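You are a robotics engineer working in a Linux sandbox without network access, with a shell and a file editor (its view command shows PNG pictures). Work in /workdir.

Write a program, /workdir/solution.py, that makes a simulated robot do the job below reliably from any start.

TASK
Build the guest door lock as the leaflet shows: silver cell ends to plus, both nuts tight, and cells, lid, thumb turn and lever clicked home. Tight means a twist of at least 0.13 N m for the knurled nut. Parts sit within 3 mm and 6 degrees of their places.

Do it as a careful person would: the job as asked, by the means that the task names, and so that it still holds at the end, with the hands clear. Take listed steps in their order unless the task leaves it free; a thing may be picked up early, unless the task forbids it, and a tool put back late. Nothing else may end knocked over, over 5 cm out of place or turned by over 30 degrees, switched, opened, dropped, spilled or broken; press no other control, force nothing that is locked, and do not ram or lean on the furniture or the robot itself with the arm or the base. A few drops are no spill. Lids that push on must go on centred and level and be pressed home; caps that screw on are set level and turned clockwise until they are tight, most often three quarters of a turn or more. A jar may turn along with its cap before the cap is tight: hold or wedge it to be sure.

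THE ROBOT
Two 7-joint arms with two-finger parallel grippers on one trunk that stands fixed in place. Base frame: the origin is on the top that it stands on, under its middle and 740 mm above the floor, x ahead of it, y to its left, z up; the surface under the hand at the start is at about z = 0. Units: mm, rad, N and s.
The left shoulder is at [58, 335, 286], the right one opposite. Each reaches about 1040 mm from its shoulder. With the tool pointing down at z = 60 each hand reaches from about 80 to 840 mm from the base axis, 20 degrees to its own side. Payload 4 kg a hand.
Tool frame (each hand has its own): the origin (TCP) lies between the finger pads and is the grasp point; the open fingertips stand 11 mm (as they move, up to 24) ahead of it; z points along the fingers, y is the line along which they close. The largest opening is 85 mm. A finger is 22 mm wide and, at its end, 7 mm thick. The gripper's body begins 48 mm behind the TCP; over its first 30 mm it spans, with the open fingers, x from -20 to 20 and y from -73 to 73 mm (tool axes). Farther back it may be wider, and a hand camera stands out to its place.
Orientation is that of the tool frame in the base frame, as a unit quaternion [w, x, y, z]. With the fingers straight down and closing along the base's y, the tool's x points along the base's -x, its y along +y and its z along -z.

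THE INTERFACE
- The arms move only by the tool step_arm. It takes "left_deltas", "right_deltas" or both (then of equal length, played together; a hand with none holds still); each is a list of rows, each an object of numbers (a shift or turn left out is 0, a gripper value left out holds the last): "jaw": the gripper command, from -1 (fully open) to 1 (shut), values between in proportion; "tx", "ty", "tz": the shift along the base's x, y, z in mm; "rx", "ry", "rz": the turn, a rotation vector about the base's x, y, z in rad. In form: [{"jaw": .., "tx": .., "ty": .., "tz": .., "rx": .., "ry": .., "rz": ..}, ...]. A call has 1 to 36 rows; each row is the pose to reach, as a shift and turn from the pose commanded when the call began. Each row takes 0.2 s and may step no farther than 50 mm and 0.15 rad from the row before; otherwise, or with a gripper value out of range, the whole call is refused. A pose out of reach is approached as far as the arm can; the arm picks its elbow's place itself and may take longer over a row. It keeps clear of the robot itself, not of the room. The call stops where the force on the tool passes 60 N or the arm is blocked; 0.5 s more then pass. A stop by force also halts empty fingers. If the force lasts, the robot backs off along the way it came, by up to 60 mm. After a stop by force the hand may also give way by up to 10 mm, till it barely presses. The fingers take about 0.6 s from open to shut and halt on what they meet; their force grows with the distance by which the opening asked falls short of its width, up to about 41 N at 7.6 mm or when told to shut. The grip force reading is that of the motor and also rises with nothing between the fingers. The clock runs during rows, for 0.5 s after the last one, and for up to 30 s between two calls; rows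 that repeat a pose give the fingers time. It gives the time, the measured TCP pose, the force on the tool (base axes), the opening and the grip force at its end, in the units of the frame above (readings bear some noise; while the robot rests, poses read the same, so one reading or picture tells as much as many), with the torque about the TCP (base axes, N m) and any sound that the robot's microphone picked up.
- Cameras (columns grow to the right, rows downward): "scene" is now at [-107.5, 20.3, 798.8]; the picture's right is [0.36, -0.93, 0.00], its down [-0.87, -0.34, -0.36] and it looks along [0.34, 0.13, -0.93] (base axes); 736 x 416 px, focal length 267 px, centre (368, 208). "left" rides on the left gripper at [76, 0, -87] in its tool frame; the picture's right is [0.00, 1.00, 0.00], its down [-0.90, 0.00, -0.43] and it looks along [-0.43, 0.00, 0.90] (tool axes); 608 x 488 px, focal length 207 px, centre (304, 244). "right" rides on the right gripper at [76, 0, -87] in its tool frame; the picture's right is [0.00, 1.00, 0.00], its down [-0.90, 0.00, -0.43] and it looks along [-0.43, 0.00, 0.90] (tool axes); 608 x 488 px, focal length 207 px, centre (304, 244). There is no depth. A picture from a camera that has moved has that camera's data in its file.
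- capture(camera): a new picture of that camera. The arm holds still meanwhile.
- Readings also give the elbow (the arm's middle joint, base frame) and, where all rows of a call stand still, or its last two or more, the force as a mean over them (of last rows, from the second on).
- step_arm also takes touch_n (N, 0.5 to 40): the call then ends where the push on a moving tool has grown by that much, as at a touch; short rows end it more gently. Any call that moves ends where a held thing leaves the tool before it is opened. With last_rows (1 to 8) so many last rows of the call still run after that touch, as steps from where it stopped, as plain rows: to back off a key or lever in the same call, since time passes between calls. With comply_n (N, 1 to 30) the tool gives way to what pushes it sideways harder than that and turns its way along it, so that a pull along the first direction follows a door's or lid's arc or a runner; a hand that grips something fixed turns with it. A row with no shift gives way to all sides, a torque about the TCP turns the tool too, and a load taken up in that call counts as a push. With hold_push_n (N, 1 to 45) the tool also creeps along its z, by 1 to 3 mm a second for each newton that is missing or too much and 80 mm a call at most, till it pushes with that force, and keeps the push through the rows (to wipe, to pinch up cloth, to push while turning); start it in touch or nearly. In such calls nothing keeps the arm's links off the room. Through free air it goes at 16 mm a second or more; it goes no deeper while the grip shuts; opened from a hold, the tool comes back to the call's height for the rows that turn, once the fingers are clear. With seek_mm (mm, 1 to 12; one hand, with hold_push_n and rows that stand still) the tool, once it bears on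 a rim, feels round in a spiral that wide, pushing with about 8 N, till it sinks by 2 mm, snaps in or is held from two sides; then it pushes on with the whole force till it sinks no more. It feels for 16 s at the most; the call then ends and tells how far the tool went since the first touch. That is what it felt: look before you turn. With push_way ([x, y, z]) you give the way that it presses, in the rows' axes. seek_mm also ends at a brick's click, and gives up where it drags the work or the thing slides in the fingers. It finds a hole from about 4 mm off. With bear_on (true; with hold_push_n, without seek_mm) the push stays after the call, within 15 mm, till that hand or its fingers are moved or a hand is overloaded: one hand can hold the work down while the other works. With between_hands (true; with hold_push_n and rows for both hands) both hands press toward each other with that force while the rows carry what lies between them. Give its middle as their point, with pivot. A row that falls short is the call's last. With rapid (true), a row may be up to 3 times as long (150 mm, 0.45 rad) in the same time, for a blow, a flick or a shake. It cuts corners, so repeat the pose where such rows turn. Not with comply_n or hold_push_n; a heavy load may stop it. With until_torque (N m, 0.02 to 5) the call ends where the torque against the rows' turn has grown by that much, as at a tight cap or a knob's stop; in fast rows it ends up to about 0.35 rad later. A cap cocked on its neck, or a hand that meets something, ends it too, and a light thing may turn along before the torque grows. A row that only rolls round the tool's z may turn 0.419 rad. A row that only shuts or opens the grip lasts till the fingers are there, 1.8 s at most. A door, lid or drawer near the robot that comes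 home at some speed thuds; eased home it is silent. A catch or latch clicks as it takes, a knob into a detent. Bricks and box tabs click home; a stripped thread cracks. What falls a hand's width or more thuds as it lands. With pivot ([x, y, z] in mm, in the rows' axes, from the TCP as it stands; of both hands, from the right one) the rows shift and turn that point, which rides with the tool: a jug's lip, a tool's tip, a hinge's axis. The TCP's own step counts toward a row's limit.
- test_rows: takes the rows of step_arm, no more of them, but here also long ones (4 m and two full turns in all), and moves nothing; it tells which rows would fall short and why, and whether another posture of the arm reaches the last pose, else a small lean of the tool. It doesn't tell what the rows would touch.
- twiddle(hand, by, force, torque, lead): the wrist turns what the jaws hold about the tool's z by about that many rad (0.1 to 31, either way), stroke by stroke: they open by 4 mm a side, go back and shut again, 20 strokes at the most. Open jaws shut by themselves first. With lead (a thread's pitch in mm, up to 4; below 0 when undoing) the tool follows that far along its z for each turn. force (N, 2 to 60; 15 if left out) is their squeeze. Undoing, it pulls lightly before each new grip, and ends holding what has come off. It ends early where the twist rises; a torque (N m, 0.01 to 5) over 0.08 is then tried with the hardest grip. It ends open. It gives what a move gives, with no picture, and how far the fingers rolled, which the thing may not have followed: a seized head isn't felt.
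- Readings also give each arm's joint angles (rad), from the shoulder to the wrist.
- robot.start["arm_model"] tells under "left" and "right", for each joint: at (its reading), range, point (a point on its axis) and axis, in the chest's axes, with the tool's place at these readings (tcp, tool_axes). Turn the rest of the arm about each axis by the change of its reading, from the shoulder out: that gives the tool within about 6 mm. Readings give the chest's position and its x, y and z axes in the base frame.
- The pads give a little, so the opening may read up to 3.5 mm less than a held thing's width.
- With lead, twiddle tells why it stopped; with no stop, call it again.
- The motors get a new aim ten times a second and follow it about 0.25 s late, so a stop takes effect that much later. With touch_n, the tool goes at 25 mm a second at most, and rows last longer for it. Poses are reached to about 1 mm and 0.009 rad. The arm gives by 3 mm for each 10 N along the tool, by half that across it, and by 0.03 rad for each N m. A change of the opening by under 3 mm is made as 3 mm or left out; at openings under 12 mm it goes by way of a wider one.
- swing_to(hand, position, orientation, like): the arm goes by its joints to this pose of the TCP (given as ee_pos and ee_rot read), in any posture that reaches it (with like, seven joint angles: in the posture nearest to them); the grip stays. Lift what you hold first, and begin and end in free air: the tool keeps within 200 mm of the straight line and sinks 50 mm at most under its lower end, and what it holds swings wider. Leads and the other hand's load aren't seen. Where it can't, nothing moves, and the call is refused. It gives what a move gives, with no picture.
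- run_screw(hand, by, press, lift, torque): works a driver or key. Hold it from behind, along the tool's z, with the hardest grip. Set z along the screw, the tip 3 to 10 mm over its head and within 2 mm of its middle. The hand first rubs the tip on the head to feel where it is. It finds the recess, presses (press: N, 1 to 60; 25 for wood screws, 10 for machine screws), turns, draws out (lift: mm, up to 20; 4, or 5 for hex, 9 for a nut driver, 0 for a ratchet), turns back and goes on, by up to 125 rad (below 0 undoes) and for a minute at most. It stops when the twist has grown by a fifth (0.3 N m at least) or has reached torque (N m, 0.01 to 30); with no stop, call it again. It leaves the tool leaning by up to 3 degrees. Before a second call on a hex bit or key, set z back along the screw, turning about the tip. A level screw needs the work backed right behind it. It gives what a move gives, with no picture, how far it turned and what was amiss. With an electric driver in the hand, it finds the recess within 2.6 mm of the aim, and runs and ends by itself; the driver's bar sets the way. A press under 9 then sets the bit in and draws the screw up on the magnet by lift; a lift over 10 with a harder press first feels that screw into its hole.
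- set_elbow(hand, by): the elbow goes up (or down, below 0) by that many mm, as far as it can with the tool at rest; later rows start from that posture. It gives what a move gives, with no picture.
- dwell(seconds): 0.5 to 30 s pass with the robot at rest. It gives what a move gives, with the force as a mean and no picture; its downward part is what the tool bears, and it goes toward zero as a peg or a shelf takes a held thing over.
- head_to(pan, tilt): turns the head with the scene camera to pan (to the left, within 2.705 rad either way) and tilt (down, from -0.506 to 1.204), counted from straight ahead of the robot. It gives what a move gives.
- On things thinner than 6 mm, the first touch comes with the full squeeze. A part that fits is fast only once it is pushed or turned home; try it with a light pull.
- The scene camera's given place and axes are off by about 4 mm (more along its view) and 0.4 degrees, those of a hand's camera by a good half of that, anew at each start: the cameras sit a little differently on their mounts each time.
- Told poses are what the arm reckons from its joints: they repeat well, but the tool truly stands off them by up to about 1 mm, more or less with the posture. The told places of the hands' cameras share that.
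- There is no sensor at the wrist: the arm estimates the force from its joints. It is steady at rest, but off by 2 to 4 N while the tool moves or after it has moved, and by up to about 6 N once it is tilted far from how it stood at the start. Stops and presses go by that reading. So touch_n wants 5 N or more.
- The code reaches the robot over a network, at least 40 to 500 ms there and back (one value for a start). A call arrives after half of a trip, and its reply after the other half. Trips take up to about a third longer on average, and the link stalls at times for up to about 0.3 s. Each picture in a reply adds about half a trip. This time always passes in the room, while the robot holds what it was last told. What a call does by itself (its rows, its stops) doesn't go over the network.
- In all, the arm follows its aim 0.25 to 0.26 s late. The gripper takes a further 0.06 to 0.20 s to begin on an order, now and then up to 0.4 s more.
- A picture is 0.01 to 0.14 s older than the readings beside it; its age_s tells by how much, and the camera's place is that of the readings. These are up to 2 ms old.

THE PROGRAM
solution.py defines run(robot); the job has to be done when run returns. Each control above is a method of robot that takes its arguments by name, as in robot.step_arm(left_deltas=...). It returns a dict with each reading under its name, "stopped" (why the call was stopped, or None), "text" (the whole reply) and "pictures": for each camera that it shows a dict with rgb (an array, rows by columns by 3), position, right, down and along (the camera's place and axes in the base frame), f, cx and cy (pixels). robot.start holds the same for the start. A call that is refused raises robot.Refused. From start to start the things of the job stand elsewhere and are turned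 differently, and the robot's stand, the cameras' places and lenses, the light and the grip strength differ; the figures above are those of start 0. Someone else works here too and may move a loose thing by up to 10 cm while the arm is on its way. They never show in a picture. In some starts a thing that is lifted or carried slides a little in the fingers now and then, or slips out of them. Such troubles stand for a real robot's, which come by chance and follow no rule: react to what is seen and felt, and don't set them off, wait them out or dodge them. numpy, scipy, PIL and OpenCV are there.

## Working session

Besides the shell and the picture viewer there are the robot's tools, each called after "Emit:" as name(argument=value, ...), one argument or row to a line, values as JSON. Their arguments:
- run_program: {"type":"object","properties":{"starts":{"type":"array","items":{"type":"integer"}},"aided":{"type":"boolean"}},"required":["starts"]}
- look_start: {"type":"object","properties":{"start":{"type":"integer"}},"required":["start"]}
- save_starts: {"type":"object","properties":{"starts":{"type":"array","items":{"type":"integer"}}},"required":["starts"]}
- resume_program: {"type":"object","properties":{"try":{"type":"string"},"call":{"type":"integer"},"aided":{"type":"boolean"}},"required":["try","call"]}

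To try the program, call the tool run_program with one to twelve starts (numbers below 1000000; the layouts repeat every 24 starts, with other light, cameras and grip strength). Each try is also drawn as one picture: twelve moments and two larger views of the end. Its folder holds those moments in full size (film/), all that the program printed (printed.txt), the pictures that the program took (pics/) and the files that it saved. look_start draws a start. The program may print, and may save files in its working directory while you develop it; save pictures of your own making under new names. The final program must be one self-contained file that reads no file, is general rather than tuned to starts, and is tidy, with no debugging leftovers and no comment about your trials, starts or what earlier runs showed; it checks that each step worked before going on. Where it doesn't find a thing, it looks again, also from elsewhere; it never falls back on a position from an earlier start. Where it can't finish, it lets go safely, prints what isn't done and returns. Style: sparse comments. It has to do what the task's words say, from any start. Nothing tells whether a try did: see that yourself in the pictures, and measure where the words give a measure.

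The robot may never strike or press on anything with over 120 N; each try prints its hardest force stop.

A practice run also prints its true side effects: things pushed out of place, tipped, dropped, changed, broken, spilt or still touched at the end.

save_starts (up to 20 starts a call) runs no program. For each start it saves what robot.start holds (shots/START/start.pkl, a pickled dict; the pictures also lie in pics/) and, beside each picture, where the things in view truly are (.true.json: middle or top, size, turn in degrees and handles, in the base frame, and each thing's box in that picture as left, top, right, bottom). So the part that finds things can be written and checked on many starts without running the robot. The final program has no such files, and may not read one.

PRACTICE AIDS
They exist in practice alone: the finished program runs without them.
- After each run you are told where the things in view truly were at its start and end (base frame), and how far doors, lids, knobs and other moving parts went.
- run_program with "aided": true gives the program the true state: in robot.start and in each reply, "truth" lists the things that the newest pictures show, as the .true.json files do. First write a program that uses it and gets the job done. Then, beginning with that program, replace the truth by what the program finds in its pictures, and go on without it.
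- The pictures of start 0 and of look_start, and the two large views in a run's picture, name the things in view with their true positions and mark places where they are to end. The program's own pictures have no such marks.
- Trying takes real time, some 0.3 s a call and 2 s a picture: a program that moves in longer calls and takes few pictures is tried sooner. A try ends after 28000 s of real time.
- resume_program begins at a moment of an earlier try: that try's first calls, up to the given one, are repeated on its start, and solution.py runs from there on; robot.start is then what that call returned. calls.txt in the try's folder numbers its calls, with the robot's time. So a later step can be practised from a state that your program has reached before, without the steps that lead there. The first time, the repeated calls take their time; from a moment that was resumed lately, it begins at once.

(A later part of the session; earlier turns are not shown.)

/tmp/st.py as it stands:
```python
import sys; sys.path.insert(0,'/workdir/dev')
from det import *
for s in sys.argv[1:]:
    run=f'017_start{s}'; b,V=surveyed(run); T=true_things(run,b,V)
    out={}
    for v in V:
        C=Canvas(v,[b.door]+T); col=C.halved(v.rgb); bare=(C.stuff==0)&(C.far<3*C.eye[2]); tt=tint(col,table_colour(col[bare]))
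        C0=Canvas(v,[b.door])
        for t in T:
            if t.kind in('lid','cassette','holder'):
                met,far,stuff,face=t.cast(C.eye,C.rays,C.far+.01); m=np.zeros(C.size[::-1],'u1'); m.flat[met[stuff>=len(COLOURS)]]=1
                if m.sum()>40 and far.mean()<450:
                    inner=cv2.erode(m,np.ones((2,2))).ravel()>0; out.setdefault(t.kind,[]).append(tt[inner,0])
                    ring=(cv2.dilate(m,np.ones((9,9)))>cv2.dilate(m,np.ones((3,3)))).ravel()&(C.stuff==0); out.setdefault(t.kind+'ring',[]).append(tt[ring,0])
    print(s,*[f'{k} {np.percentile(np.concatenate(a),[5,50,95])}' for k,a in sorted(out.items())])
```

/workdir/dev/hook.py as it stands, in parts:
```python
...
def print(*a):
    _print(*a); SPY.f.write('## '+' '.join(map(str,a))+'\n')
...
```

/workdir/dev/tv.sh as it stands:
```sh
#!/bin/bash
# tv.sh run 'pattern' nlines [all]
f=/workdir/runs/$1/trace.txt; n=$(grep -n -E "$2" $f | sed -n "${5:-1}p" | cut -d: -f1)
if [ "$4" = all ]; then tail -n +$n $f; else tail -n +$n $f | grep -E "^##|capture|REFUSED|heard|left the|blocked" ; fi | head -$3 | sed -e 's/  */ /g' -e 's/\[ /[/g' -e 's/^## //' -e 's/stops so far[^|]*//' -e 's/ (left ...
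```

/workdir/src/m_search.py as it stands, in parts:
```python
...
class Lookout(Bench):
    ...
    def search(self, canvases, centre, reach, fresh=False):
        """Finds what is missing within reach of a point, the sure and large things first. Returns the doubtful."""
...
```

```bash
cd /workdir; cat dev/st.py; for s in 72 73 74 75 76 77 78 79 80 81 82 83; do awk -v s=$s '/## plan/{k=$3} /in hand/{print s,k,$0}' runs/020_start$s/trace.txt; done | sed -e 's/  */ /g; s/\[ /[/g; s/## in hand//' | python3 -c "
import sys,re
for l in sys.stdin:
    m=re.findall(r'\[([^\]]*)\]',l); ch=[float(x) for x in m[0].split()]; sup=[float(x) for x in m[1].split(',')]
    t=re.search(r'tilt(\d+)',l); tilt=int(t.group(1)) if t else -1
    if (sup[1]>sup[0] or sup[0]<0.4 or tilt>2) : print(l.strip()[:150])
"
```

```text
import sys,re,glob,numpy as np,collections
np.set_printoptions(precision=1,suppress=True,linewidth=200)
D=collections.defaultdict(list)
num=lambda s:[float(x) for x in re.findall(r'-?\d+\.?\d*(?:e-?\d+)?',s)]
for f in sorted(sum([glob.glob(f'/workdir/runs/{a}_start*/trace.txt') for a in sys.argv[1].split(',')],[])):
    s=f.split('start')[1].split('/')[0]; k=None
    for l in open(f):
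        if not l.startswith('##'): continue
        l=l[2:].strip()
        if l.startswith('plan'): k=l.split()[1]
        for key in ('confirm','in hand','heights','seated','click','nut ','cell ','at '):
            if l.startswith(key): D[key,k].append((s,l[len(key):]))
for (key,k),L in sorted(D.items(),key=lambda x:x[0][0]):
    if key.strip() not in sys.argv[2].split(','): continue
    if key=='heights': print(key,k,' '.join('%s'%np.array(num(l.split(']')[0])) for s,l in L)); continue
    if key=='click': print(key,k,collections.Counter(l.split()[0]+l.split('[')[1] for s,l in L),np.percentile([num(l)[1] for s,l in L],[0,25,50,75,100])); continue
    if key=='nut ': print(key,[l for s,l in L]); continue
    A=[num(l.split('TRUE')[0])[:8 if key=='in hand' else 4 if key=='confirm' else 7]+(num(l.split('TRUE')[1])[:3] if 'TRUE' in l else [0,0,0]) for s,l in L]; A=np.array(A)
    np.set_printoptions(precision=2 if key=='confirm' else 1)
    print(key,k,len(A),'med',np.median(A,0),'mad',1.5*np.median(abs(A-np.median(A,0)),0), 'minq %.2f'%A[:,{'in hand':6,'confirm':0,'seated':6}.get(key,0)].min())
72 holder  [-1.01 0.04 0.77 0.19 -0.01 -0.01] [0.36, 0.31] TRUE[-0.5 0.2 1.1] yaw-90.0 tilt0 z[82.0, 97.0]
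72 cell  [-2.53 -0.23 3.85 0.05 -0.47 -0.33] [0.65, 0.67] TRUE[0.3 2.2 4.4] yaw-90.0 tilt1 z[93.0, 107.0]
72 thumb  [-0.85 0.02 1.8 -0.02 -11.29 0.02] [0.4, 0.46] TRUE[-0. 0.4 1.6] yaw90.0 tilt0 z[114.0, 137.0]
72 thumb  [-0.03 0.03 0.22 0.04 0.02 -0.01] [0.51, 0.46] TRUE[-0.3 0.1 1.8] yaw90.0 tilt11 z[113.0, 142.0]
72 lever  [-0.33 0.02 -0.86 0.08 1.54 -0.16] [0.58, 0.52] TRUE[-1.1 -0.7 -0.4] yaw82.0 tilt47 z[189.0, 262.0]
72 lever  [0.66 0.15 -0.42 -0.24 -0.19 0.03] [0.19, 0.18] TRUE[-7.3 2.9 -21.2] yaw-87.0 tilt28 z[79.0, 179.0]
72 lever  [0.16 0.01 -0.31 0.05 0.84 -0.14] [0.11, 0.09] TRUE[-27. 0.9 -40.3] yaw-90.0 tilt58 z[44.0, 177.0]
72 lever  [-9.43 -0.08 5.73 -0.07 -10.31 -0.97] [0.11, 0.15] TRUE[-13.2 -2.2 -21. ] yaw-92.0 tilt53 z[47.0, 177.0]
72 lever  [0.54 0.32 8.11 0.14 -11.7 0.71] [0.08, 0.19] TRUE[-18. 2.7 -16.4] yaw-88.0 tilt47 z[53.0, 178.0]
72 lever  [1.88 0.27 -7.58 0.35 6.85 -0.21] [0.21, 0.24] TRUE[-16.4 -1. -38.5] yaw-92.0 tilt51 z[49.0, 178.0]
72 lever  [-0.28 -0.01 -0.29 -0.07 -0.37 -0.3 ] [0.11, 0.11] TRUE[-27.5 -1.6 -41.7] yaw-91.0 tilt58 z[44.0, 177.0]
73 spindle  [-4.6 -0.36 7.22 -0.03 8.28 0.01] [0.74, 0.75] TRUE[0.5 -0.7 8. ] yaw-90.0 tilt2 z[93.0, 163.0]
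73 spindle  [3.48 -0.02 4.53 0.01 -11.44 -0.01] [0.66, 0.76] TRUE[3.9 -0.5 10.6] yaw-90.0 tilt8 z[100.0, 171.0]
73 spindle  [0.09 -0.05 -0.08 -0.05 -0. -0.01] [0.75, 0.7] TRUE[1.9 -1. 12.1] yaw-90.0 tilt4 z[103.0, 174.0]
73 spindle  [-2.89 -0.04 3.94 -0.21 6.1 -0.02] [0.7, 0.71] TRUE[-0.7 -0.8 16.8] yaw-90.0 tilt2 z[105.0, 175.0]
73 spindle  [0. 0.04 0.16 0.07 -1.51 -0.01] [0.63, 0.62] TRUE[1.9 -0.8 16.5] yaw-90.0 tilt4 z[109.0, 180.0]
73 cell  [-1.81 0.34 3.13 -0.08 1.45 -0.38] [0.51, 0.57] TRUE[-0.1 -3.4 4.2] yaw-90.0 tilt60 z[91.0, 110.0]
73 cell  [0.12 -0.07 -0.15 0.01 0.1 -0.31] [0.59, 0.53] TRUE[0.8 -2.9 3.9] yaw-91.0 tilt60 z[93.0, 113.0]
73 cell  [-0.52 -0.08 -0.24 0. -1.59 -0.07] [0.79, 0.71] TRUE[-0.3 -0.9 0.1] yaw-90.0 tilt3 z[92.0, 107.0]
73 lever  [-0.1 -0.12 -0.22 -0.32 0.05 0.23] [0.55, 0.49] TRUE[0.8 -1. 0.9] yaw91.0 tilt45 z[204.0, 255.0]
73 lever  [0.1 -0.07 0.04 -0.08 -0.69 1.11] [0.11, 0.1] TRUE[-2.1 0.3 25.9] yaw-90.0 tilt0 z[153.0, 200.0]
73 lever  [0.51 -0.02 7.34 0.01 12.45 0.1 ] [0.26, 0.34] TRUE[-1.2 -0.6 6. ] yaw-90.0 tilt16 z[98.0, 177.0]
73 lever  [-1.88 0.09 -6.07 -0.01 2.95 -0.3 ] [0.46, 0.54] TRUE[-0.7 -0.7 1.6] yaw-91.0 tilt4 z[128.0, 183.0]
73 lever  [0.01 -0.12 0.07 -0.06 -0.26 -0.61] [0.17, 0.12] TRUE[-1.1 -1.2 20.9] yaw-90.0 tilt1 z[147.0, 194.0]
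73 lever  [5.17 0.02 -3.2 0.06 -5.71 0.32] [0.07, 0.1] TRUE[-45. -49.9 -7.5] yaw-130.0 tilt74 z[101.0, 176.0]
73 lever  [-0.97 -0.01 -0.65 0.18 0.98 -0.19] [0.72, 0.66] TRUE[0.1 1.4 0.8] yaw-89.0 tilt45 z[204.0, 256.0]
73 lever  [-3.43 -0.19 3.79 -0.07 -2.49 0.28] [0.48, 0.57] TRUE[4. -0.7 9. ] yaw-90.0 tilt1 z[130.0, 178.0]
73 lever  [2.11 0.11 8.61 0.08 -11.78 0.64] [0.05, 0.1] TRUE[-9.6 0.7 -9.6] yaw-90.0 tilt44 z[62.0, 184.0]
73 lever  [-0. 0.14 0.07 0.31 3.14 -0.71] [0.39, 0.38] TRUE[0.5 -1. -2. ] yaw-91.0 tilt7 z[116.0, 177.0]
74 cell  [-3.18 0.18 3.37 -0.04 0.81 0.62] [0.6, 0.65] TRUE[-0.3 1.7 3.6] yaw-90.0 tilt1 z[94.0, 108.0]
74 cell  [-3.63 -0.19 3.29 0.04 0.06 -0.49] [0.54, 0.62] TRUE[0.9 1.2 3.3] yaw-90.0 tilt0 z[93.0, 107.0]
74 cell  [-3.74 0.16 3.59 -0.03 0.71 0.15] [0.56, 0.58] TRUE[0.5 1.9 3.9] yaw-90.0 tilt0 z[93.0, 107.0]
74 nut  [-0.71 0.07 -0.02 0. -0.12 -1.01] [0.34, 0.24] TRUE[0.4 0.2 -0.3] yaw152.0 tilt0 z[109.0, 124.0]
74 thumb  [0.14 -0.13 0.19 -0. -0.17 -0.05] [0.32, 0.21] TRUE[0.5 0.7 0.3] yaw90.0 tilt0 z[115.0, 137.0]
74 lever  [-1.04 0.04 -0.53 0.2 0.66 -0.25] [0.65, 0.6] TRUE[0.6 0.3 0.4] yaw-125.0 tilt45 z[197.0, 270.0]
74 lever  [5.3 -0.05 -4.02 -0.05 9.69 0.48] [0.08, 0.1] TRUE[-6.6 10.4 -25.2] yaw-81.0 tilt40 z[62.0, 181.0]
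74 lever  [-0.05 -0.03 -0.78 0.46 -0.15 -0.01] [0.71, 0.68] TRUE[-0.1 1.4 0.6] yaw83.0 tilt47 z[189.0, 262.0]
74 lever  [1.78 -0.05 -0.8 0.3 4.07 0.49] [0.31, 0.27] TRUE[-6.4 -0.8 -21.7] yaw-92.0 tilt33 z[72.0, 180.0]
74 lever  [7.87 0. -0.66 -0.15 -1.59 -0.02] [0.2, 0.21] TRUE[3.3 -7.7 -2.5] yaw-96.0 tilt17 z[109.0, 192.0]
74 lever  [0.73 0.05 0.63 0.02 -0.46 0.13] [0.12, 0.08] TRUE[-24.9 21.6 -37.1] yaw-74.0 tilt53 z[48.0, 178.0]
74 lever  [-0.65 0.21 -0.47 0.1 -0.12 -0.16] [0.1, 0.09] TRUE[-18.2 25.6 -32.1] yaw-68.0 tilt44 z[59.0, 178.0]
74 lever  [1.33 0.1 6.51 -0.02 -9.35 -0.14] [0.07, 0.07] TRUE[-29.9 26. -24.4] yaw-73.0 tilt59 z[47.0, 176.0]
74 lever  [0.6 -0.06 0.37 -0.03 0.28 0.08] [0.11, 0.08] TRUE[-26.9 0.4 -40. ] yaw-90.0 tilt57 z[44.0, 176.0]
74 lever  [-0.33 0.05 -0.39 -0.01 0.57 0.22] [0.06, 0.03] TRUE[-25.5 -0.2 -40. ] yaw-91.0 tilt55 z[45.0, 177.0]
74 lever  [0.15 0. 0.39 -0.03 0.3 0.13] [0.1, 0.04] TRUE[-27.4 -0.8 -40.9] yaw-91.0 tilt57 z[44.0, 177.0]
74 lever  [6.89 0.03 -6.28 -0.02 8.8 0.19] [0.1, 0.11] TRUE[-17.9 0.9 -39.2] yaw-90.0 tilt58 z[44.0, 177.0]
75 lever  [-6.87 -0. 0.79 0.33 -1.6 -0.22] [0.58, 0.65] TRUE[2.1 -0.3 1.1] yaw-87.0 tilt46 z[203.0, 257.0]
75 lever  [0.86 0.08 6.62 0.1 -11.35 0.62] [0.07, 0.19] TRUE[-18. 3.1 -19. ] yaw-87.0 tilt49 z[52.0, 179.0]
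75 lever  [1.92 0.12 -1.33 -0.15 2.32 0.93] [0.26, 0.21] TRUE[-9.2 -0.6 -28.6] yaw-92.0 tilt38 z[64.0, 179.0]
75 lever  [0.42 -0.11 -0.2 0.01 0.7 -0.16] [0.11, 0.07] TRUE[-4.2 -9. 16.9] yaw-99.0 tilt0 z[148.0, 195.0]
75 lever  [0.68 -0.08 0.43 -0.09 11.24 0.02] [0.26, 0.33] TRUE[-1. -2.4 -9.3] yaw-93.0 tilt1 z[128.0, 175.0]
75 lever  [0.02 -0.21 0.22 -0.15 0.79 0.1 ] [0.37, 0.3] TRUE[-2.8 -2.1 -9.1] yaw-92.0 tilt12 z[107.0, 179.0]
75 lever  [-0.37 -0.16 0.01 -0.17 -1.12 0.38] [0.34, 0.29] TRUE[-3.2 -3.4 -11.2] yaw-93.0 tilt17 z[97.0, 179.0]
75 lever  [0.52 -0.01 0.87 0.02 -0.38 -0.48] [0.33, 0.32] TRUE[-5.2 -2.7 -14.9] yaw-93.0 tilt22 z[89.0, 180.0]
75 lever  [-7.88 0.27 -8.65 0.18 -2.69 -0.08] [0.06, 0.07] TRUE[-2.3 -9.1 14. ] yaw-100.0 tilt6 z[142.0, 201.0]
75 lever  [0.61 -0.39 0.46 0.5 0.08 0.28] [0.19, 0.17] TRUE[-23.8 0.2 -40.6] yaw-91.0 tilt57 z[44.0, 176.0]
75 lever  [-0.12 -0.15 -0.42 0.02 0.45 -0.38] [0.1, 0.07] TRUE[-15.2 -0.5 -31.8] yaw-90.0 tilt41 z[59.0, 178.0]
75 lever  [-0.13 -0.2 -0.16 -0.08 0.22 -0.11] [0.11, 0.04] TRUE[-20. -2.6 -36.8] yaw-92.0 tilt49 z[51.0, 178.0]
75 lever  [-0.74 0.11 -0.06 0.03 -0.71 -1.05] [0.18, 0.14] TRUE[-20.7 -3.4 -37.1] yaw-93.0 tilt53 z[47.0, 178.0]
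75 lever  [5.95 -0.08 -6.42 0.14 12.05 -0.35] [0.11, 0.13] TRUE[-4.5 0.2 -26.9] yaw-90.0 tilt40 z[62.0, 179.0]
75 lever  [-0.26 0. -0.68 0.02 10.65 -0.27] [0.44, 0.65] TRUE[0.7 0.6 -4.2] yaw-89.0 tilt16 z[98.0, 178.0]
75 lever  [-0.16 0.02 -0.08 -0.01 -0.39 -1.58] [0.3, 0.19] TRUE[-66.5 -1.7 1.1] yaw-90.0 tilt58 z[85.0, 218.0]
75 lever  [0.02 0.01 0.01 0.02 -0.15 1.54] [0.12, 0.09] TRUE[-63.7 0.6 1.2] yaw-91.0 tilt39 z[99.0, 216.0]
76 cell  [0.84 0.15 -1.71 -0. -3.3 -0.14] [0.61, 0.62] TRUE[0.4 -0.6 -1.6] yaw-90.0 tilt1 z[93.0, 107.0]
76 thumb  [-0.4 0.01 0.15 0.01 -6.29 -0.01] [0.42, 0.45] TRUE[-0.1 0.1 0.4] yaw90.0 tilt0 z[115.0, 138.0]
76 thumb  [0.11 -0.04 -0. -0.02 -0.34 -0.01] [0.47, 0.4] TRUE[-0.1 -0.7 0.5] yaw90.0 tilt6 z[114.0, 139.0]
76 lever  [-2.75 0.07 -3.08 0.04 3.52 -0.06] [0.57, 0.66] TRUE[1.4 0.5 1.1] yaw-94.0 tilt45 z[203.0, 258.0]
76 lever  [-3.07 0. 5.04 -0.09 -7.38 0.21] [0.19, 0.44] TRUE[2.9 0.1 2.5] yaw-90.0 tilt14 z[104.0, 179.0]
76 lever  [-0.21 -0.03 0.19 0.02 0.1 0.04] [0.51, 0.46] TRUE[2.5 0.2 2.7] yaw-89.0 tilt7 z[123.0, 183.0]
77 tailpiece  [-2.72 0.22 0.5 -0.3 -5.5 -0. ] [0.41, 0.65] TRUE[1.3 -0.5 -0.2] yaw-90.0 tilt3 z[78.0, 134.0]
77 tailpiece  [0.02 0.01 0.11 0.03 0.43 -0.01] [0.68, 0.62] TRUE[0.5 -0.7 -0.5] yaw-90.0 tilt3 z[78.0, 134.0]
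78 cassette  [-0.39 0.02 0.1 0.03 -3.14 -0.19] [0.46, 0.48] TRUE[-0.1 -0.5 1.6] yaw-180.0 tilt0 z[83.0, 97.0]
78 holder  [4.06 0.22 -1.28 0.01 12.2 0.22] [0.16, 0.19] TRUE[-0. 5.3 -0.7] yaw-90.0 tilt16 z[65.0, 111.0]
78 cell  [-3.53 0.17 3.77 -0.04 -0.11 0.43] [0.56, 0.61] TRUE[-0.5 1.4 3.5] yaw-90.0 tilt0 z[92.0, 106.0]
78 cell  [-3.55 0.11 3.84 -0.03 -0.69 0.43] [0.53, 0.62] TRUE[-0.1 1.6 4.3] yaw-90.0 tilt1 z[93.0, 107.0]
78 cell  [0.25 0.08 -0.35 -0.01 0.26 -0.16] [0.68, 0.62] TRUE[-0.4 -0.8 0.8] yaw-90.0 tilt61 z[91.0, 109.0]
78 thumb  [-1.81 0. 5.41 0. 1.64 -0. ] [0.36, 0.45] TRUE[0.3 1. 5.1] yaw90.0 tilt1 z[114.0, 137.0]
78 lever  [0.53 0.12 0.44 0.25 -1.28 -0.05] [0.58, 0.55] TRUE[0.6 1. 0.4] yaw-86.0 tilt45 z[202.0, 257.0]
78 lever  [-4.57 -0.07 4.41 -0.14 -4.81 -0.29] [0.44, 0.59] TRUE[5.9 -0.3 8.7] yaw-90.0 tilt3 z[124.0, 177.0]
80 cell  [-3.23 0.25 4.37 -0.1 1.3 -0.1 ] [0.52, 0.55] TRUE[0.7 1.7 3.2] yaw-90.0 tilt1 z[87.0, 102.0]
80 cell  [-0.59 -1.11 0.84 -0.29 -0.4 0.1 ] [0.73, 0.7] TRUE[0. -0.8 1.3] yaw-90.0 tilt25 z[91.0, 109.0]
80 cell  [0.41 0.37 1.2 -0.21 -1.04 0.47] [0.66, 0.6] TRUE[0.1 -0.2 0.7] yaw-90.0 tilt31 z[87.0, 110.0]
80 cell  [0.34 -0.03 -0.97 -0.1 0.51 -0.37] [0.56, 0.5] TRUE[0.8 -3. -0.6] yaw-91.0 tilt52 z[89.0, 109.0]
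80 cell  [1.39 -0.08 -0.2 -0.04 11.47 -0.13] [0.17, 0.39] TRUE[0.7 -5.1 -2.3] yaw-91.0 tilt59 z[83.0, 111.0]
80 cell  [1.78 0.04 -3.85 -0.07 10.3 -0.11] [0.46, 0.47] TRUE[0.5 -9.6 -4.6] yaw-91.0 tilt58 z[89.0, 109.0]
80 cell  [-0.69 -1.09 1.36 -0.61 -0.57 0.68] [0.71, 0.66] TRUE[0.7 -0.8 1.6] yaw-91.0 tilt30 z[91.0, 109.0]
80 cell  [-0.76 0.41 -0.73 1.04 0.06 -1.07] [0.65, 0.58] TRUE[1. -0.5 2.1] yaw-91.0 tilt30 z[91.0, 113.0]
80 cell  [0.28 0.03 -0.39 0.52 0.16 -0.55] [0.73, 0.66] TRUE[0.5 -0.9 1.6] yaw-92.0 tilt30 z[90.0, 110.0]
80 cell  [0.11 0. -0.14 0.12 0.05 -0.08] [0.71, 0.64] TRUE[0.7 -0.5 1.9] yaw-92.0 tilt30 z[90.0, 110.0]
81 cell  [-3.51 -0.12 3.38 0.02 -0.26 0.14] [0.69, 0.7] TRUE[-0.3 2.1 3.4] yaw-90.0 tilt1 z[93.0, 107.0]
81 cell  [0.46 -0.03 -1.88 0. -4.42 -0.02] [0.67, 0.75] TRUE[-0.3 -0.7 -1.6] yaw-90.0 tilt0 z[93.0, 107.0]
81 cell  [0.15 -0.03 0.01 -0. 0.55 0.02] [0.7, 0.67] TRUE[-0.1 -0.3 -1.8] yaw-90.0 tilt4 z[91.0, 108.0]
82 tailpiece  [-4.14 0.1 -1.41 -0.09 11.71 -0.04] [0.39, 0.43] TRUE[-0.2 -1. -0.7] yaw-90.0 tilt0 z[78.0, 134.0]
82 tailpiece  [2.71 -0.07 6.38 0.08 -8.77 -0.01] [0.41, 0.41] TRUE[-0.6 -0.4 4. ] yaw-90.0 tilt11 z[77.0, 133.0]
82 tailpiece  [-5.42 0.04 1.2 -0.07 11.87 -0.01] [0.41, 0.45] TRUE[-0. -0.9 6. ] yaw-90.0 tilt3 z[82.0, 138.0]
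82 holder  [-0.15 -0.01 0.42 0.07 -0.34 0.18] [0.38, 0.32] TRUE[0.4 0. 1.4] yaw-90.0 tilt0 z[83.0, 97.0]
82 cell  [0.74 0.04 -2.24 0. -2.34 -0.17] [0.59, 0.6] TRUE[0.5 -0.6 -1.4] yaw-90.0 tilt1 z[93.0, 107.0]
82 cell  [0.16 -0.04 -0.5 0. -0.44 -0.07] [0.71, 0.65] TRUE[-0.1 -1.3 0.5] yaw-90.0 tilt7 z[92.0, 108.0]
82 nut  [-4.19 0.05 2.29 -0. -1.88 -0.55] [0.28, 0.32] TRUE[1.9 3.6 4. ] yaw-120.0 tilt90 z[105.0, 129.0]
82 nut  [0.16 0.04 0.3 -0.01 0.02 -2.74] [0.42, 0.36] TRUE[1.4 2.8 4.7] yaw-119.0 tilt90 z[108.0, 132.0]
83 cassette  [0.02 -0.03 -0.4 0.04 5.33 -0.1 ] [0.43, 0.44] TRUE[0.3 -0.2 0.9] yaw-180.0 tilt0 z[83.0, 97.0]
83 tailpiece  [-1.52 -0.06 3.77 0.18 -0.43 -0. ] [0.53, 0.58] TRUE[-0.8 -0.1 2.5] yaw-90.0 tilt1 z[76.0, 132.0]
83 cell  [-0.09 -0.04 -0.94 0.01 -3.35 -0.23] [0.58, 0.59] TRUE[-0. -0.9 -0.4] yaw-90.0 tilt1 z[92.0, 106.0]
83 cell  [-4.23 -0.22 5.76 0.07 -2.43 -0.14] [0.52, 0.59] TRUE[0.2 2.1 5.7] yaw-90.0 tilt0 z[91.0, 105.0]
83 cell  [-0.03 -0.02 0.06 0.02 -0.02 -0.24] [0.6, 0.53] TRUE[0.6 1.7 6.3] yaw-90.0 tilt3 z[97.0, 113.0]
83 cell  [-0.05 -0. 0.54 0.01 -2.09 -0.14] [0.63, 0.57] TRUE[0.6 1.4 -0.9] yaw-90.0 tilt8 z[87.0, 107.0]
83 cell  [-0.35 0.01 1. -0. 0.01 -0.05] [0.48, 0.42] TRUE[-0.1 -0.6 1.1] yaw-90.0 tilt89 z[91.0, 105.0]
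83 cover  [-1.14 -0.24 -6.89 -0. -6.65 0.13] [0.44, 0.5] TRUE[-0.6 -1.3 -7.9] yaw-90.0 tilt0 z[128.0, 155.0]
83 cover  [-0.06 0. -0.14 0.07 -0.05 -0.04] [0.52, 0.46] TRUE[0. -2.7 -8.6] yaw-89.0 tilt7 z[108.0, 156.0]
83 cover  [0.67 0.21 5.1 0. -1.19 0.01] [0.33, 0.65] TRUE[-0.4 0. 0.5] yaw-90.0 tilt0 z[123.0, 149.0]
83 nut  [-5.07 -0.05 4.91 -0.01 5.57 0.4 ] [0.45, 0.5] TRUE[2.9 -1.6 5.1] yaw60.0 tilt0 z[108.0, 122.0]
83 nut  [-0.08 -0.01 0.12 0.02 -0.31 0.67] [0.55, 0.48] TRUE[3.5 -2.5 5.2] yaw60.0 tilt5 z[112.0, 128.0]
```

```bash
cd /workdir; for s in 73 76 78 75; do echo == $s; W=200 dev/tv.sh 020_start$s 'seen by taker' 40 all | tail -n +9 | grep -v "swing" | head -19; done
```

```text
== 73
529 t1584.2 step_ r p[294.0, 51.2, 176.6] F[2.6, -0.6, -1.7] w26.0 g42.9 ey-169.9 
 right #98
in hand [-1.14 0.04 1.26 0.16 1.28 -0.17] [0.65, 0.6] TRUE[-2.3 -1.4 8.3] yaw-90.0 tilt1 z[132.0, 179.0]
531 t1586.2 step_ r p[293.6, 50.9, 167.6] F[0.2, -0.8, -2.8] w26.0 g42.8 ey-163.9 
532 t1587.2 step_ r p[293.4, 50.6, 169.5] F[0.7, -0.3, -1.8] w26.0 g42.2 ey-165.0 
533 t1591.1 step_ r {'touch_n': 7} p[293.6, 50.7, 132.1] F[2.7, 0.0, -2.3] w26.0 g42.9 ey-148.3 row 15: TOUCH
534 t1592.7 step_ r {'touch_n': 12} p[295.0, 51.8, 132.8] F[5.4, 0.3, -2.2] w26.0 g42.5 ey-148.3 row 4: TOUCH
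heights [-4.19 -3.49] [1.81 1.05] [5.4 0.3 -2.2]
535 t1595.3 step_ r {'touch_n': 30} p[293.9, 51.9, 126.1] F[0.8, -0.5, -3.1] w26.0 g42.6 ey-145.9 row 9: TOUCH
click 30 -10.2 []
536 t1598.8 step_ r {'touch_n': 38} p[295.1, 51.3, 112.2] F[3.3, 0.1, 2.3] w26.0 g42.6 ey-140.9 row 13: TOUCH
click 38 -24.1 []
again
537 t1602.8 step_ r {'touch_n': 20} p[292.9, 51.0, 177.1] F[1.7, 0.3, -2.7] w26.0 g43.1 ey-174.3 
 right #99
in hand [0.1 -0.07 0.04 -0.08 -0.69 1.11] [0.11, 0.1] TRUE[-2.1 0.3 25.9] yaw-90.0 tilt0 z[153.0, 200.0]
lever: it does not sit in the fingers as it should
539 t1606.8 step_ r {'touch_n': 20} p[292.6, 50.7, 236.5] F[2.0, -1.1, -2.6] w26.0 g42.9 ey-197.0 
540 t1609.5 step_ r p[379.3, 12.5, 171.9] F[0.6, -0.7, -3.0] w26.0 g43.1 ey-177.8 
== 76
 left #90
in hand [-3.07 0. 5.04 -0.09 -7.38 0.21] [0.19, 0.44] TRUE[2.9 0.1 2.5] yaw-90.0 tilt14 z[104.0, 179.0]
479 t1391.6 step_ l p[245.3, 101.5, 182.0] F[-2.4, 0.3, -4.0] w26.0 g42.0 ey298.1 
 left #91
in hand [-0.21 -0.03 0.19 0.02 0.1 0.04] [0.51, 0.46] TRUE[2.5 0.2 2.7] yaw-89.0 tilt7 z[123.0, 183.0]
481 t1393.5 step_ l p[244.8, 100.4, 172.1] F[-0.4, 2.1, -1.5] w26.0 g41.7 ey291.0 
482 t1394.5 step_ l p[244.8, 101.5, 172.8] F[-0.5, 0.6, -1.4] w26.0 g41.5 ey291.9 
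483 t1395.5 step_ l p[244.7, 101.5, 172.6] F[-0.6, 0.7, -1.5] w26.0 g42.1 ey291.9 
484 t1398.8 step_ l {'touch_n': 7} p[245.5, 101.1, 144.2] F[-0.1, -1.2, -2.7] w26.0 g41.3 ey266.1 row 12: TOUCH
485 t1400.9 step_ l {'touch_n': 12} p[243.9, 102.1, 135.3] F[-5.5, 1.6, 0.5] w26.0 g41.8 ey258.2 row 6: TOUCH
heights [3.81 -5.09] [-1.2 0.99] [-5.5 1.6 0.5]
486 t1402.9 step_ l {'touch_n': 30} p[242.1, 101.9, 132.6] F[-4.2, 0.9, -0.2] w26.0 g42.1 ey255.8 heard: snap | row 6: TOUCH
click 30 -7.8 ['heard: snap']
487 t1404.9 step_ l p[242.1, 102.0, 132.6] F[0.9, 0.9, 0.8] w31.2 g0.0 ey255.8 
488 t1406.6 step_ l p[245.2, 101.2, 157.8] F[-2.0, -1.0, -3.0] w31.2 g0.1 ey277.1 
489 t1407.6 step_ l p[244.9, 101.5, 172.1] F[-1.5, 1.8, -2.0] w31.2 g0.1 ey289.0 
490 t1409.2 step_ l p[245.8, 100.9, 171.6] F[-2.1, -0.6, -1.4] w85.2 g0.0 ey288.0 
 left #92
492 t1411.8 step_ l p[176.0, 101.3, 172.6] F[2.0, -0.1, -0.9] w85.2 g0.0 ey309.0 
== 78
 left #98
in hand [-4.57 -0.07 4.41 -0.14 -4.81 -0.29] [0.44, 0.59] TRUE[5.9 -0.3 8.7] yaw-90.0 tilt3 z[124.0, 177.0]
503 t1532.3 step_ l p[298.2, -148.3, 181.6] F[0.0, -1.3, 0.4] w26.0 g41.5 ey98.1 
 left #99
in hand [-0.42 -0.07 0.35 -0.15 0.03 0.05] [0.65, 0.59] TRUE[5.3 -0.8 9.4] yaw-90.0 tilt2 z[135.0, 185.0]
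505 t1534.4 step_ l p[298.4, -148.3, 170.2] F[1.8, -1.9, -1.7] w26.0 g41.5 ey93.0 
506 t1535.5 step_ l p[299.5, -149.9, 172.0] F[1.0, -0.9, -2.7] w26.0 g41.8 ey94.1 
507 t1536.5 step_ l p[298.5, -147.4, 171.1] F[1.8, -1.6, -1.4] w26.0 g41.7 ey95.0 
508 t1539.2 step_ l {'touch_n': 7} p[299.3, -147.7, 153.1] F[1.9, -0.7, -1.4] w26.0 g41.8 ey88.1 row 10: TOUCH
509 t1541.0 step_ l {'touch_n': 12} p[300.5, -148.3, 152.9] F[2.9, -0.9, -3.6] w26.0 g42.2 ey87.9 row 5: TOUCH
510 t1558.4 step_ l {'hold_push_n': 10, 'seek_mm': 4, 'push_way': [0, 0, -1]} p[299.1, -144.6, 149.3] F[0.3, -4.7, 3.5] w26.0 g41.6 ey91.0 the left tool went since the first touch: [-1.1, 4.0, -3.5]
511 t1560.0 step_ l {'touch_n': 10} p[298.8, -144.8, 147.3] F[1.2, -1.9, -3.1] w26.0 g41.7 ey89.9 row 4: TOUCH
heights [13.83 13.63 8.03] [0.05 3.95] [1.2 -1.9 -3.1]
512 t1563.3 step_ l {'touch_n': 30} p[294.7, -147.1, 133.9] F[0.0, 0.7, 1.1] w26.0 g41.2 ey85.2 row 13: TOUCH
click 30 -5.4 []
513 t1567.2 step_ l {'touch_n': 38} p[296.3, -147.2, 111.2] F[3.2, -2.0, 0.9] w26.0 g42.2 ey74.9 heard: snap | row 14: TOUCH
click 38 -28.1 ['heard: snap']
514 t1568.8 step_ l p[294.2, -147.0, 111.1] F[1.6, 0.1, -0.1] w30.8 g0.1 ey75.9 
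515 t1570.6 step_ l p[294.2, -147.0, 136.7] F[2.3, -2.1, -0.5] w31.2 g0.0 ey87.9 
== 75
 left #93
in hand [0.86 0.08 6.62 0.1 -11.35 0.62] [0.07, 0.19] TRUE[-18. 3.1 -19. ] yaw-87.0 tilt49 z[52.0, 179.0]
lever: it does not sit in the fingers as it should
486 t1352.2 step_ l {'touch_n': 20} p[294.4, 50.2, 237.5] F[-1.6, 2.3, -2.6] w26.0 g30.7 ey264.1 
487 t1356.7 step_ l p[432.9, -2.1, 72.4] F[-0.5, 0.3, -1.0] w26.0 g30.7 ey146.8 
488 t1359.3 step_ l {'touch_n': 6} p[432.7, -1.8, 50.7] F[-0.4, 0.7, 0.7] w26.0 g31.3 ey138.9 row 10: TOUCH
489 t1360.7 step_ l p[432.9, -1.4, 50.8] F[1.1, 1.6, 0.0] w34.1 g0.1 ey137.9 
490 t1362.3 step_ l p[432.9, -1.9, 76.0] F[0.4, 1.7, -1.4] w34.1 g0.1 ey147.0 
look near lever [483.78 -2.5 22.22]
491 t1363.7 step_ l p[432.9, -1.6, 209.9] F[1.1, 1.1, -1.7] w34.1 g0.0 ey187.9 
492 t1364.4 step_ l p[443.9, -2.5, 209.7] F[-1.0, 0.7, -1.7] w34.1 g0.1 ey186.0 
493 t1365.6 step_ l p[443.6, -2.5, 169.8] F[0.2, 1.8, -0.9] w85.2 g0.0 ey174.9 
 left #94
495 t1366.7 step_ l p[444.2, -2.9, 211.4] F[1.3, 2.7, 0.3] w85.2 g0.2 ey186.1 
497 t1377.7 step_ l p[524.0, -2.9, 169.9] F[-1.5, 0.3, -0.4] w85.2 g0.1 ey178.9 
 left #95
plan lever direct left 1.0 lean 0.04 0.26 39.6 [435.2 -1.55 50.36] [290.45 51.14 134.23] TRUE[1. -0.7 1.2] yaw-87.0 tilt17 z[-30.0, 52.0]
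499 t1380.2 step_ l p[524.5, -2.9, 210.6] F[-0.2, 2.4, -0.4] w85.2 g0.1 ey183.1 
501 t1383.2 step_ l p[435.3, -1.1, 90.5] F[-0.2, 2.1, -0.2] w85.2 g0.2 ey156.1 
```

```bash
cd /workdir; for s in 72 73 74 75 76 77 78 81 82 83; do grep -A4 -E "click 3" runs/020_start$s/trace.txt | grep -E "click|seated" | sed -e 's/  */ /g; s/\[ /[/g' | paste - - 2>/dev/null | head -0; awk '/## plan/{k=$3} /click 3/{c=$0} /seated/{ if(c!=""&&k=="cell") print c, $0; c=""}' runs/020_start$s/trace.txt | sed -e 's/  */ /g; s/\[ /[/g; s/## //g; s/heard: //' | cut -c1-130 | head -4; done | awk 'NR%2==1' ; W=200 dev/tv.sh 020_start73 'plan spindle' 42 x
```

```text
click 30 1.9 ['snap'] seated [-1.01 0.2 1.03 -0. -0.41 0.23] support 0.76 TRUE[-0.1 0.1 2.2] yaw-90.0 tilt0 z[69.0, 83.0]
click 30 0.9 ['snap'] seated [-0.88 0.87 1.52 -0. 2.19 0.05] support 0.82 TRUE[0.9 -0.5 2.2] yaw-90.0 tilt1 z[69.0, 83.0]
click 30 1.6 ['snap'] seated [-1.1 1.05 1.03 0.01 1.37 -0.23] support 0.74 TRUE[0.8 -0.5 2.3] yaw-90.0 tilt3 z[69.0, 83.0]
click 30 1.3 ['snap'] seated [-0.64 0.33 1.77 -0.01 1.78 0.61] support 0.77 TRUE[-0.2 -1.1 2.3] yaw-90.0 tilt1 z[69.0, 83.0]
click 30 0.7 ['snap'] seated [-1.2 0.38 1.65 -0.01 3.02 0.01] support 0.83 TRUE[0.2 -0. 2. ] yaw-90.0 tilt1 z[69.0, 83.0]
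click 30 0.8 ['snap'] seated [-0.78 0.32 1.22 -0.01 1.94 -0.82] support 0.80 TRUE[0.1 -0.6 2. ] yaw-91.0 tilt10 z[68.0, 84.0]
click 30 1.2 ['snap'] seated [-0.82 0.51 1.08 -0.01 -0.19 1.57] support 0.79 TRUE[1.5 -0.2 1.9] yaw-88.0 tilt0 z[69.0, 83.0]
click 30 1.3 ['snap'] seated [0.13 0.51 1.6 0.01 -1.92 -0.04] support 0.75 TRUE[1.4 -0.8 1.9] yaw-90.0 tilt1 z[69.0, 83.0]
click 30 1.1 ['snap'] seated [-1.26 0.15 0.94 -0. 0.08 -0.11] support 0.81 TRUE[-0.1 -0.2 2.2] yaw-91.0 tilt0 z[69.0, 83.0]
click 30 0.9 ['snap'] seated [-0.23 0.74 1.9 0.01 0.4 1.64] support 0.77 TRUE[0.9 -0.8 2.2] yaw-88.0 tilt2 z[69.0, 83.0]
click 30 0.9 ['snap'] seated [-0.68 0.83 1.46 0.02 0.27 -0.16] support 0.80 TRUE[1. -0.3 2.3] yaw-90.0 tilt2 z[69.0, 83.0]
click 30 0.9 ['snap'] seated [-0.6 0.93 1.78 -0. 1.97 0.06] support 0.80 TRUE[1. -0.9 2.3] yaw-90.0 tilt0 z[69.0, 83.0]
click 30 1.7 ['snap'] seated [-0.9 0.75 1.21 0.02 1.79 -0.57] support 0.78 TRUE[0.9 -0.4 2.7] yaw-91.0 tilt3 z[68.0, 83.0]
click 30 1.5 ['snap'] seated [-0.71 0.65 1.74 0.02 1.05 0.06] support 0.78 TRUE[-0.1 -1. 2.7] yaw-90.0 tilt57 z[66.0, 85.0]
click 30 0.9 ['snap'] seated [-1.34 0.32 1.52 -0.01 2.04 0.09] support 0.84 TRUE[0. -0. 2.1] yaw-90.0 tilt2 z[69.0, 83.0]
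click 30 1.7 ['snap'] seated [-0.59 1. 2.16 0. 1.91 -0.07] support 0.81 TRUE[1. -0.6 2.1] yaw-90.0 tilt3 z[69.0, 83.0]
click 30 1.5 ['snap'] seated [-0.95 0.25 1.24 -0. 0.33 0.11] support 0.79 TRUE[-0.1 -0.1 2.3] yaw-90.0 tilt1 z[69.0, 83.0]
click 30 1.1 ['snap'] seated [-0.87 0.85 2.1 0.03 1.74 -0.28] support 0.78 TRUE[0.9 -0.7 2.3] yaw-91.0 tilt2 z[69.0, 83.0]
click 30 1.9 ['snap'] seated [-1.05 0.29 2.17 -0.01 0.98 0.33] support 0.73 TRUE[0.2 -0.3 3.2] yaw-90.0 tilt1 z[69.0, 83.0]
click 30 2.1 ['snap'] seated [-1.35 0.92 1.71 0.03 1.78 -0.81] support 0.77 TRUE[1.2 0.1 3.2] yaw-91.0 tilt2 z[69.0, 83.0]
plan spindle direct left 0.1 lean 0.00 0.00 22 [498.9 260.46 80.14] [295.06 51.51 118.97] TRUE[0.1 -0.5 0.6] yaw-70.0 tilt0 z[6.0, 76.0]
 left #25
confirm block 1.62 [0.93 0.71 0.02] [0.4 -0.17 0.01 0. ] [1.48] TRUE[-0.3 -1. 0.5] yaw-70.0 tilt0 z[0.0, 26.0]
at [0.2 0.21 -0.05 -0.01 -0. 0. ]
 left #26
in hand [0.39 -0.1 0.47 0.12 -1.24 -0.02] [0.71, 0.65] TRUE[-0. -0.5 1.6] yaw-90.0 tilt0 z[93.0, 163.0]
heights [-0.74 -0.84] [0.27 0.5 ] [0.3 1.4 0.9]
 left #27
 left #28
seated [0.01 -0.36 2.78 -0.64 0.19 -0.14] support 0.36 TRUE[-0.1 0.5 0.7] yaw-90.0 tilt0 z[45.0, 115.0]
spindle: it does not sit right
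plan spindle direct left 0.3 lean 0.01 0.00 22 [295.14 51.36 121.75] [295.06 51.51 118.97] TRUE[0.3 0.5 -2.1] yaw-90.0 tilt0 z[45.0, 115.0]
 left #29
confirm spindle 1.7 [-0.1 0.57 0.08] [-0.92 -3.93 -1.36 0.05] [0.0, 0.0] TRUE[-0.7 -1.8 -0.7] yaw-90.0 tilt0 z[45.0, 115.0]
at [0.22 -0.22 -0.2 -0. -0.01 0. ]
 left #30
in hand [0.18 0.1 0.58 -0.1 -0.78 0.03] [0.74, 0.6] TRUE[-0.7 -1.2 0.4] yaw-90.0 tilt1 z[91.0, 161.0]
heights [35.61 35.61 20.01] [-1.42 4.15] [-1.5 2.5 1.6]
again
 left #31
in hand [-4.6 -0.36 7.22 -0.03 8.28 0.01] [0.74, 0.75] TRUE[0.5 -0.7 8. ] yaw-90.0 tilt2 z[93.0, 163.0]
 left #32
in hand [3.48 -0.02 4.53 0.01 -11.44 -0.01] [0.66, 0.76] TRUE[3.9 -0.5 10.6] yaw-90.0 tilt8 z[100.0, 171.0]
 left #33
in hand [0.09 -0.05 -0.08 -0.05 -0. -0.01] [0.75, 0.7] TRUE[1.9 -1. 12.1] yaw-90.0 tilt4 z[103.0, 174.0]
heights [25.07 25.07 8.97] [1.18 4.24] [-0.5 1.9 1.8]
again
 left #34
in hand [0.61 0.04 0.7 0.12 -2.87 0.07] [0.75, 0.7] TRUE[1.3 -0.7 12.4] yaw-90.0 tilt2 z[104.0, 174.0]
heights [23.48 23.48 7.88] [-1.65 3.69] [-1.3 1.9 1.2]
again
 left #35
in hand [-2.89 -0.04 3.94 -0.21 6.1 -0.02] [0.7, 0.71] TRUE[-0.7 -0.8 16.8] yaw-90.0 tilt2 z[105.0, 175.0]
 left #36
in hand [0. 0.04 0.16 0.07 -1.51 -0.01] [0.63, 0.62] TRUE[1.9 -0.8 16.5] yaw-90.0 tilt4 z[109.0, 180.0]
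heights [19.4 19.4 -11.6] [-0.09 1.17] [-1.6 -1.2 4.4]
 left #37
 left #38
seated [0.04 -0.39 -0.94 2.1 -0.2 -1.79] support 0.58 TRUE[-0.1 0.5 0.7] yaw-88.0 tilt0 z[45.0, 115.0]
plan tailpiece direct left 0.1 lean 0.00 0.00 20 [516.26 214. 68.08] [295.09 7.51 106.9 ] 
 left #39
confirm block 1.55 [0.91 0.65 0. ] [0.16 0.31 -0.21 0. ] [1.53] TRUE[0.1 -1. 0.8] yaw-69.0 tilt0 z[0.0, 26.0]
```

```bash
cd /workdir; for s in 72 73 74 75 76 77 78 79 80 81 82 83; do awk -v s=$s '/## plan/{k=$3} /in hand/{h=$0; sub(/.*TRUE/,"",h)} /heights/{print s,k,$0,h}' runs/020_start$s/trace.txt; done | sed -e 's/  */ /g; s/\[ /[/g; s/## heights//' | python3 -c "
import sys,re,collections
D=collections.defaultdict(list)
for l in sys.stdin:
    m=re.findall(r'\[([^\]]*)\]',l); h=[float(x) for x in m[0].split()]
    if len(h)>2 and 'lever' not in l: print(l.strip()[:150])
    else: D[l.split()[1]].append(round(h[-1],1))
for k in D: print(k,D[k])
"; W=220 dev/tv.sh 020_start77 'plan nut' 40 all
```

```text
73 spindle  [35.61 35.61 20.01] [-1.42 4.15] [-1.5 2.5 1.6] [-0.7 -1.2 0.4] yaw-90.0 tilt1 z[91.0, 161.0]
73 spindle  [25.07 25.07 8.97] [1.18 4.24] [-0.5 1.9 1.8] [1.9 -1. 12.1] yaw-90.0 tilt4 z[103.0, 174.0]
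73 spindle  [23.48 23.48 7.88] [-1.65 3.69] [-1.3 1.9 1.2] [1.3 -0.7 12.4] yaw-90.0 tilt2 z[104.0, 174.0]
73 spindle  [19.4 19.4 -11.6] [-0.09 1.17] [-1.6 -1.2 4.4] [1.9 -0.8 16.5] yaw-90.0 tilt4 z[109.0, 180.0]
77 cassette  [3.85 3.55 0.15] [0.79 1.24] [0.7 0.1 -0.5] [-0.1 0. 1.3] yaw-90.0 tilt0 z[82.0, 97.0]
77 tailpiece  [22.85 22.75 20.95] [0.67 -0.9 ] [1.4 -0.8 0.7] [4.8 -0.5 -2.1] yaw-90.0 tilt1 z[75.0, 131.0]
82 tailpiece  [14. 13.9 6.7] [1.03 -4.01] [-0.4 1. 2.4] [-0. -0.9 6. ] yaw-90.0 tilt3 z[82.0, 138.0]
83 cassette  [2.8 2.5 1.3] [0.09 0.52] [0.8 -1.3 1.3] [0.3 -0.2 0.9] yaw-180.0 tilt0 z[83.0, 97.0]
83 cover  [9.88 7.88 5.78] [0.54 3.04] [-0.9 -0.4 -1.4] [0. -2.7 -8.6] yaw-89.0 tilt7 z[108.0, 156.0]
cassette [-0.4, -0.5, -0.7, -0.9, -0.2, 2.4, -0.1, 0.0, -0.7, 0.0]
board [-0.0, 0.4, 0.4, 0.5, -0.4, -0.2, 0.1, 0.1, 1.0, 0.6, 0.7, 1.0]
spindle [-0.3, 1.7, -0.8, -0.2, 0.2, 3.1, -0.4, -0.5, -0.2, 0.2, 0.7, -0.1, 2.7, -0.1, 0.2]
tailpiece [-0.3, -1.0, -0.3, -0.6, -0.9, -0.8, 1.4, 1.5, 0.5, 0.1, -0.2, -0.5, 3.1, -1.2]
holder [-0.3, -0.5, 0.3, 0.5, 0.5, 0.6, -0.3, 1.6, -0.2, -0.3, 0.4]
cover [-0.1, 0.4, -0.2, 0.1, 0.7, -0.0, 0.8, -0.4, 0.2, 1.2]
nut [5.6, 4.3, 4.8, 5.0, 4.8, 5.3, 5.0, 4.8, 4.3, 5.1, 5.3, 4.0, 5.6, 5.6, 5.4, 5.0, 6.2, 5.5, 4.4]
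lid [1.1, 0.4, -0.0, -0.4, 1.6, 0.1]
thumb [3.5, -0.2, 1.2, 1.1, 2.5, -4.8]
lever [-3.5, 0.9, 11.9, -0.1, 7.5, 8.1, 27.8, 17.6, 3.3, -6.6, -5.1, 8.0]
plan nut direct right 1.1 lean 0.00 0.00 31.6 [553.03 -525.85 26.98] [244.91 -59.63 113.32] TRUE[-196. 186.8 0.4] yaw47.0 tilt0 z[0.0, 14.0]
422 t965.9 step_ r p[245.1, -67.9, 210.3] F[0.3, 2.5, -0.6] w85.1 g0.1 ey-287.9 
423 t969.7 swing r p[552.8, -526.5, 209.3] F[0.8, 2.4, 1.3] w85.1 g0.0 ey-417.1 
424 t971.5 step_ r p[553.0, -525.0, 91.9] F[-1.7, 1.6, 1.4] w85.1 g0.1 ey-433.8 
 right #80
confirm nut 1.28 [0.7 0.59 0.01] [-0.97 0.29 -0.02 0. ] [1.28] TRUE[-0. 0.1 0.4] yaw116.0 tilt0 z[0.0, 14.0]
426 t974.0 step_ r p[552.1, -526.1, 90.6] F[-0.4, 0.7, 0.5] w31.4 g0.1 ey-433.8 
427 t977.3 step_ r {'touch_n': 9} p[551.7, -526.6, 27.0] F[0.0, 1.8, 0.2] w31.4 g0.1 ey-444.0 
at [0.56 -0.28 -0.04 0. -0. -0. ]
428 t979.1 step_ r p[551.7, -526.6, 27.3] F[0.0, 1.7, 0.2] w18.1 g28.5 ey-444.0 
429 t984.1 step_ r p[478.2, -203.6, 68.1] F[-0.3, -0.6, 2.3] w18.1 g28.7 ey-242.0 
430 t989.7 swing r p[478.3, -203.9, 68.0] F[-1.8, 0.8, -0.7] w18.1 g28.4 ey-239.9 
431 t994.6 step_ r p[245.3, -59.9, 136.7] F[0.1, 1.7, 1.4] w18.1 g28.9 ey-218.0 
 right #81
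in hand [-0.32 0.07 0.08 -0.02 -0.02 -0.76] [0.54, 0.41] TRUE[0.5 0.2 0.4] yaw-154.0 tilt0 z[109.0, 123.0]
433 t996.4 step_ r p[245.2, -60.0, 127.2] F[0.5, 0.7, 1.1] w18.1 g28.2 ey-211.1 
434 t997.4 step_ r p[245.3, -60.2, 127.3] F[0.6, 1.0, 0.6] w18.1 g29.2 ey-211.1 
435 t999.2 step_ r {'touch_n': 7} p[245.2, -60.6, 119.3] F[0.1, 1.5, 0.6] w18.1 g28.1 ey-204.0 row 5: TOUCH
436 t1000.6 step_ r {'touch_n': 12} p[245.2, -60.6, 119.3] F[0.0, 1.3, 0.8] w18.1 g29.4 ey-205.0 row 3: TOUCH
heights [5.31 5.31] [-0.35 -0.29] [0. 1.3 0.8]
437 t1061.8 twidd r {'by': 30, 'force': 20, 'torque': 0.2, 'lead': np.float64(0.8)} p[244.5, -60.4, 117.7] F[-0.6, 1.3, 2.8] w28.1 g0.0 ey-125.9 fingers rolled: 14.312 | strokes: 6
438 t1133.4 twidd r {'by': 30, 'force': 20, 'torque': 0.2, 'lead': np.float64(0.8)} p[245.0, -60.0, 117.4] F[-0.1, 2.0, -1.6] w27.8 g0.0 ey-123.0 fingers rolled: 15.708 | strokes: 6
439 t1184.6 twidd r {'by': 30, 'force': 20, 'torque': 0.2, 'lead': np.float64(0.8)} p[244.8, -60.1, 116.0] F[-0.5, 1.8, 1.3] w26.6 g0.0 ey-194.0 fingers rolled: 7.662 | strokes: 5 | stopped: the twist at the wrist rose t
nut True [-0.75 0.21 2.01]
440 t1186.0 step_ r p[244.8, -60.1, 116.0] F[-0.5, 1.8, 1.3] w26.6 g0.1 ey-194.0 
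441 t1187.8 step_ r p[244.6, -60.0, 140.9] F[-0.7, 1.4, -1.2] w26.6 g0.1 ey-214.8 
442 t1188.8 step_ r p[244.5, -60.0, 146.6] F[-0.6, 1.6, 0.2] w26.6 g0.1 ey-219.0 
443 t1190.4 step_ r p[244.8, -59.6, 146.3] F[-1.4, 2.1, 0.1] w85.1 g0.0 ey-218.1 
 right #82
445 t1192.9 step_ r p[181.0, -32.1, 146.0] F[-0.5, -0.5, -0.9] w85.1 g0.1 ey-217.1 
 right #83
seated [0.67 0.83 -2. 0.85 -0.39 -0. ] support 0.61 TRUE[0.1 -0.4 1.1] yaw178.0 tilt0 z[87.0, 101.0]
plan nut direct right 2.7 lean 0.00 0.00 31.6 [356.86 -337.78 27.06] [244.99 -215.73 113.32] TRUE[0.1 -1.2 0.3] yaw47.0 tilt0 z[0.0, 14.0]
447 t1197.3 step_ r p[180.8, -31.9, 210.0] F[-0.6, 1.8, 1.1] w85.1 g0.0 ey-266.8 
448 t1202.8 swing r p[357.2, -337.9, 209.5] F[-0.7, 3.3, 1.1] w85.1 g0.0 ey-334.9 
449 t1204.6 step_ r p[355.9, -337.5, 91.5] F[-1.1, -0.8, 1.5] w85.1 g0.1 ey-335.0 
 right #84
confirm nut 1.22 [0.73 0.51 0.02] [0.07 1.38 -0.01 -0. ] [1.18] TRUE[0.2 0.2 0.4] yaw47.0 tilt0 z[0.0, 14.0]
451 t1207.3 step_ r p[357.2, -339.8, 91.5] F[-1.5, 1.1, 0.6] w31.4 g0.0 ey-338.9 
452 t1210.8 step_ r {'touch_n': 9} p[356.8, -338.9, 27.2] F[-0.1, -0.6, 1.7] w31.4 g0.1 ey-338.0 
```

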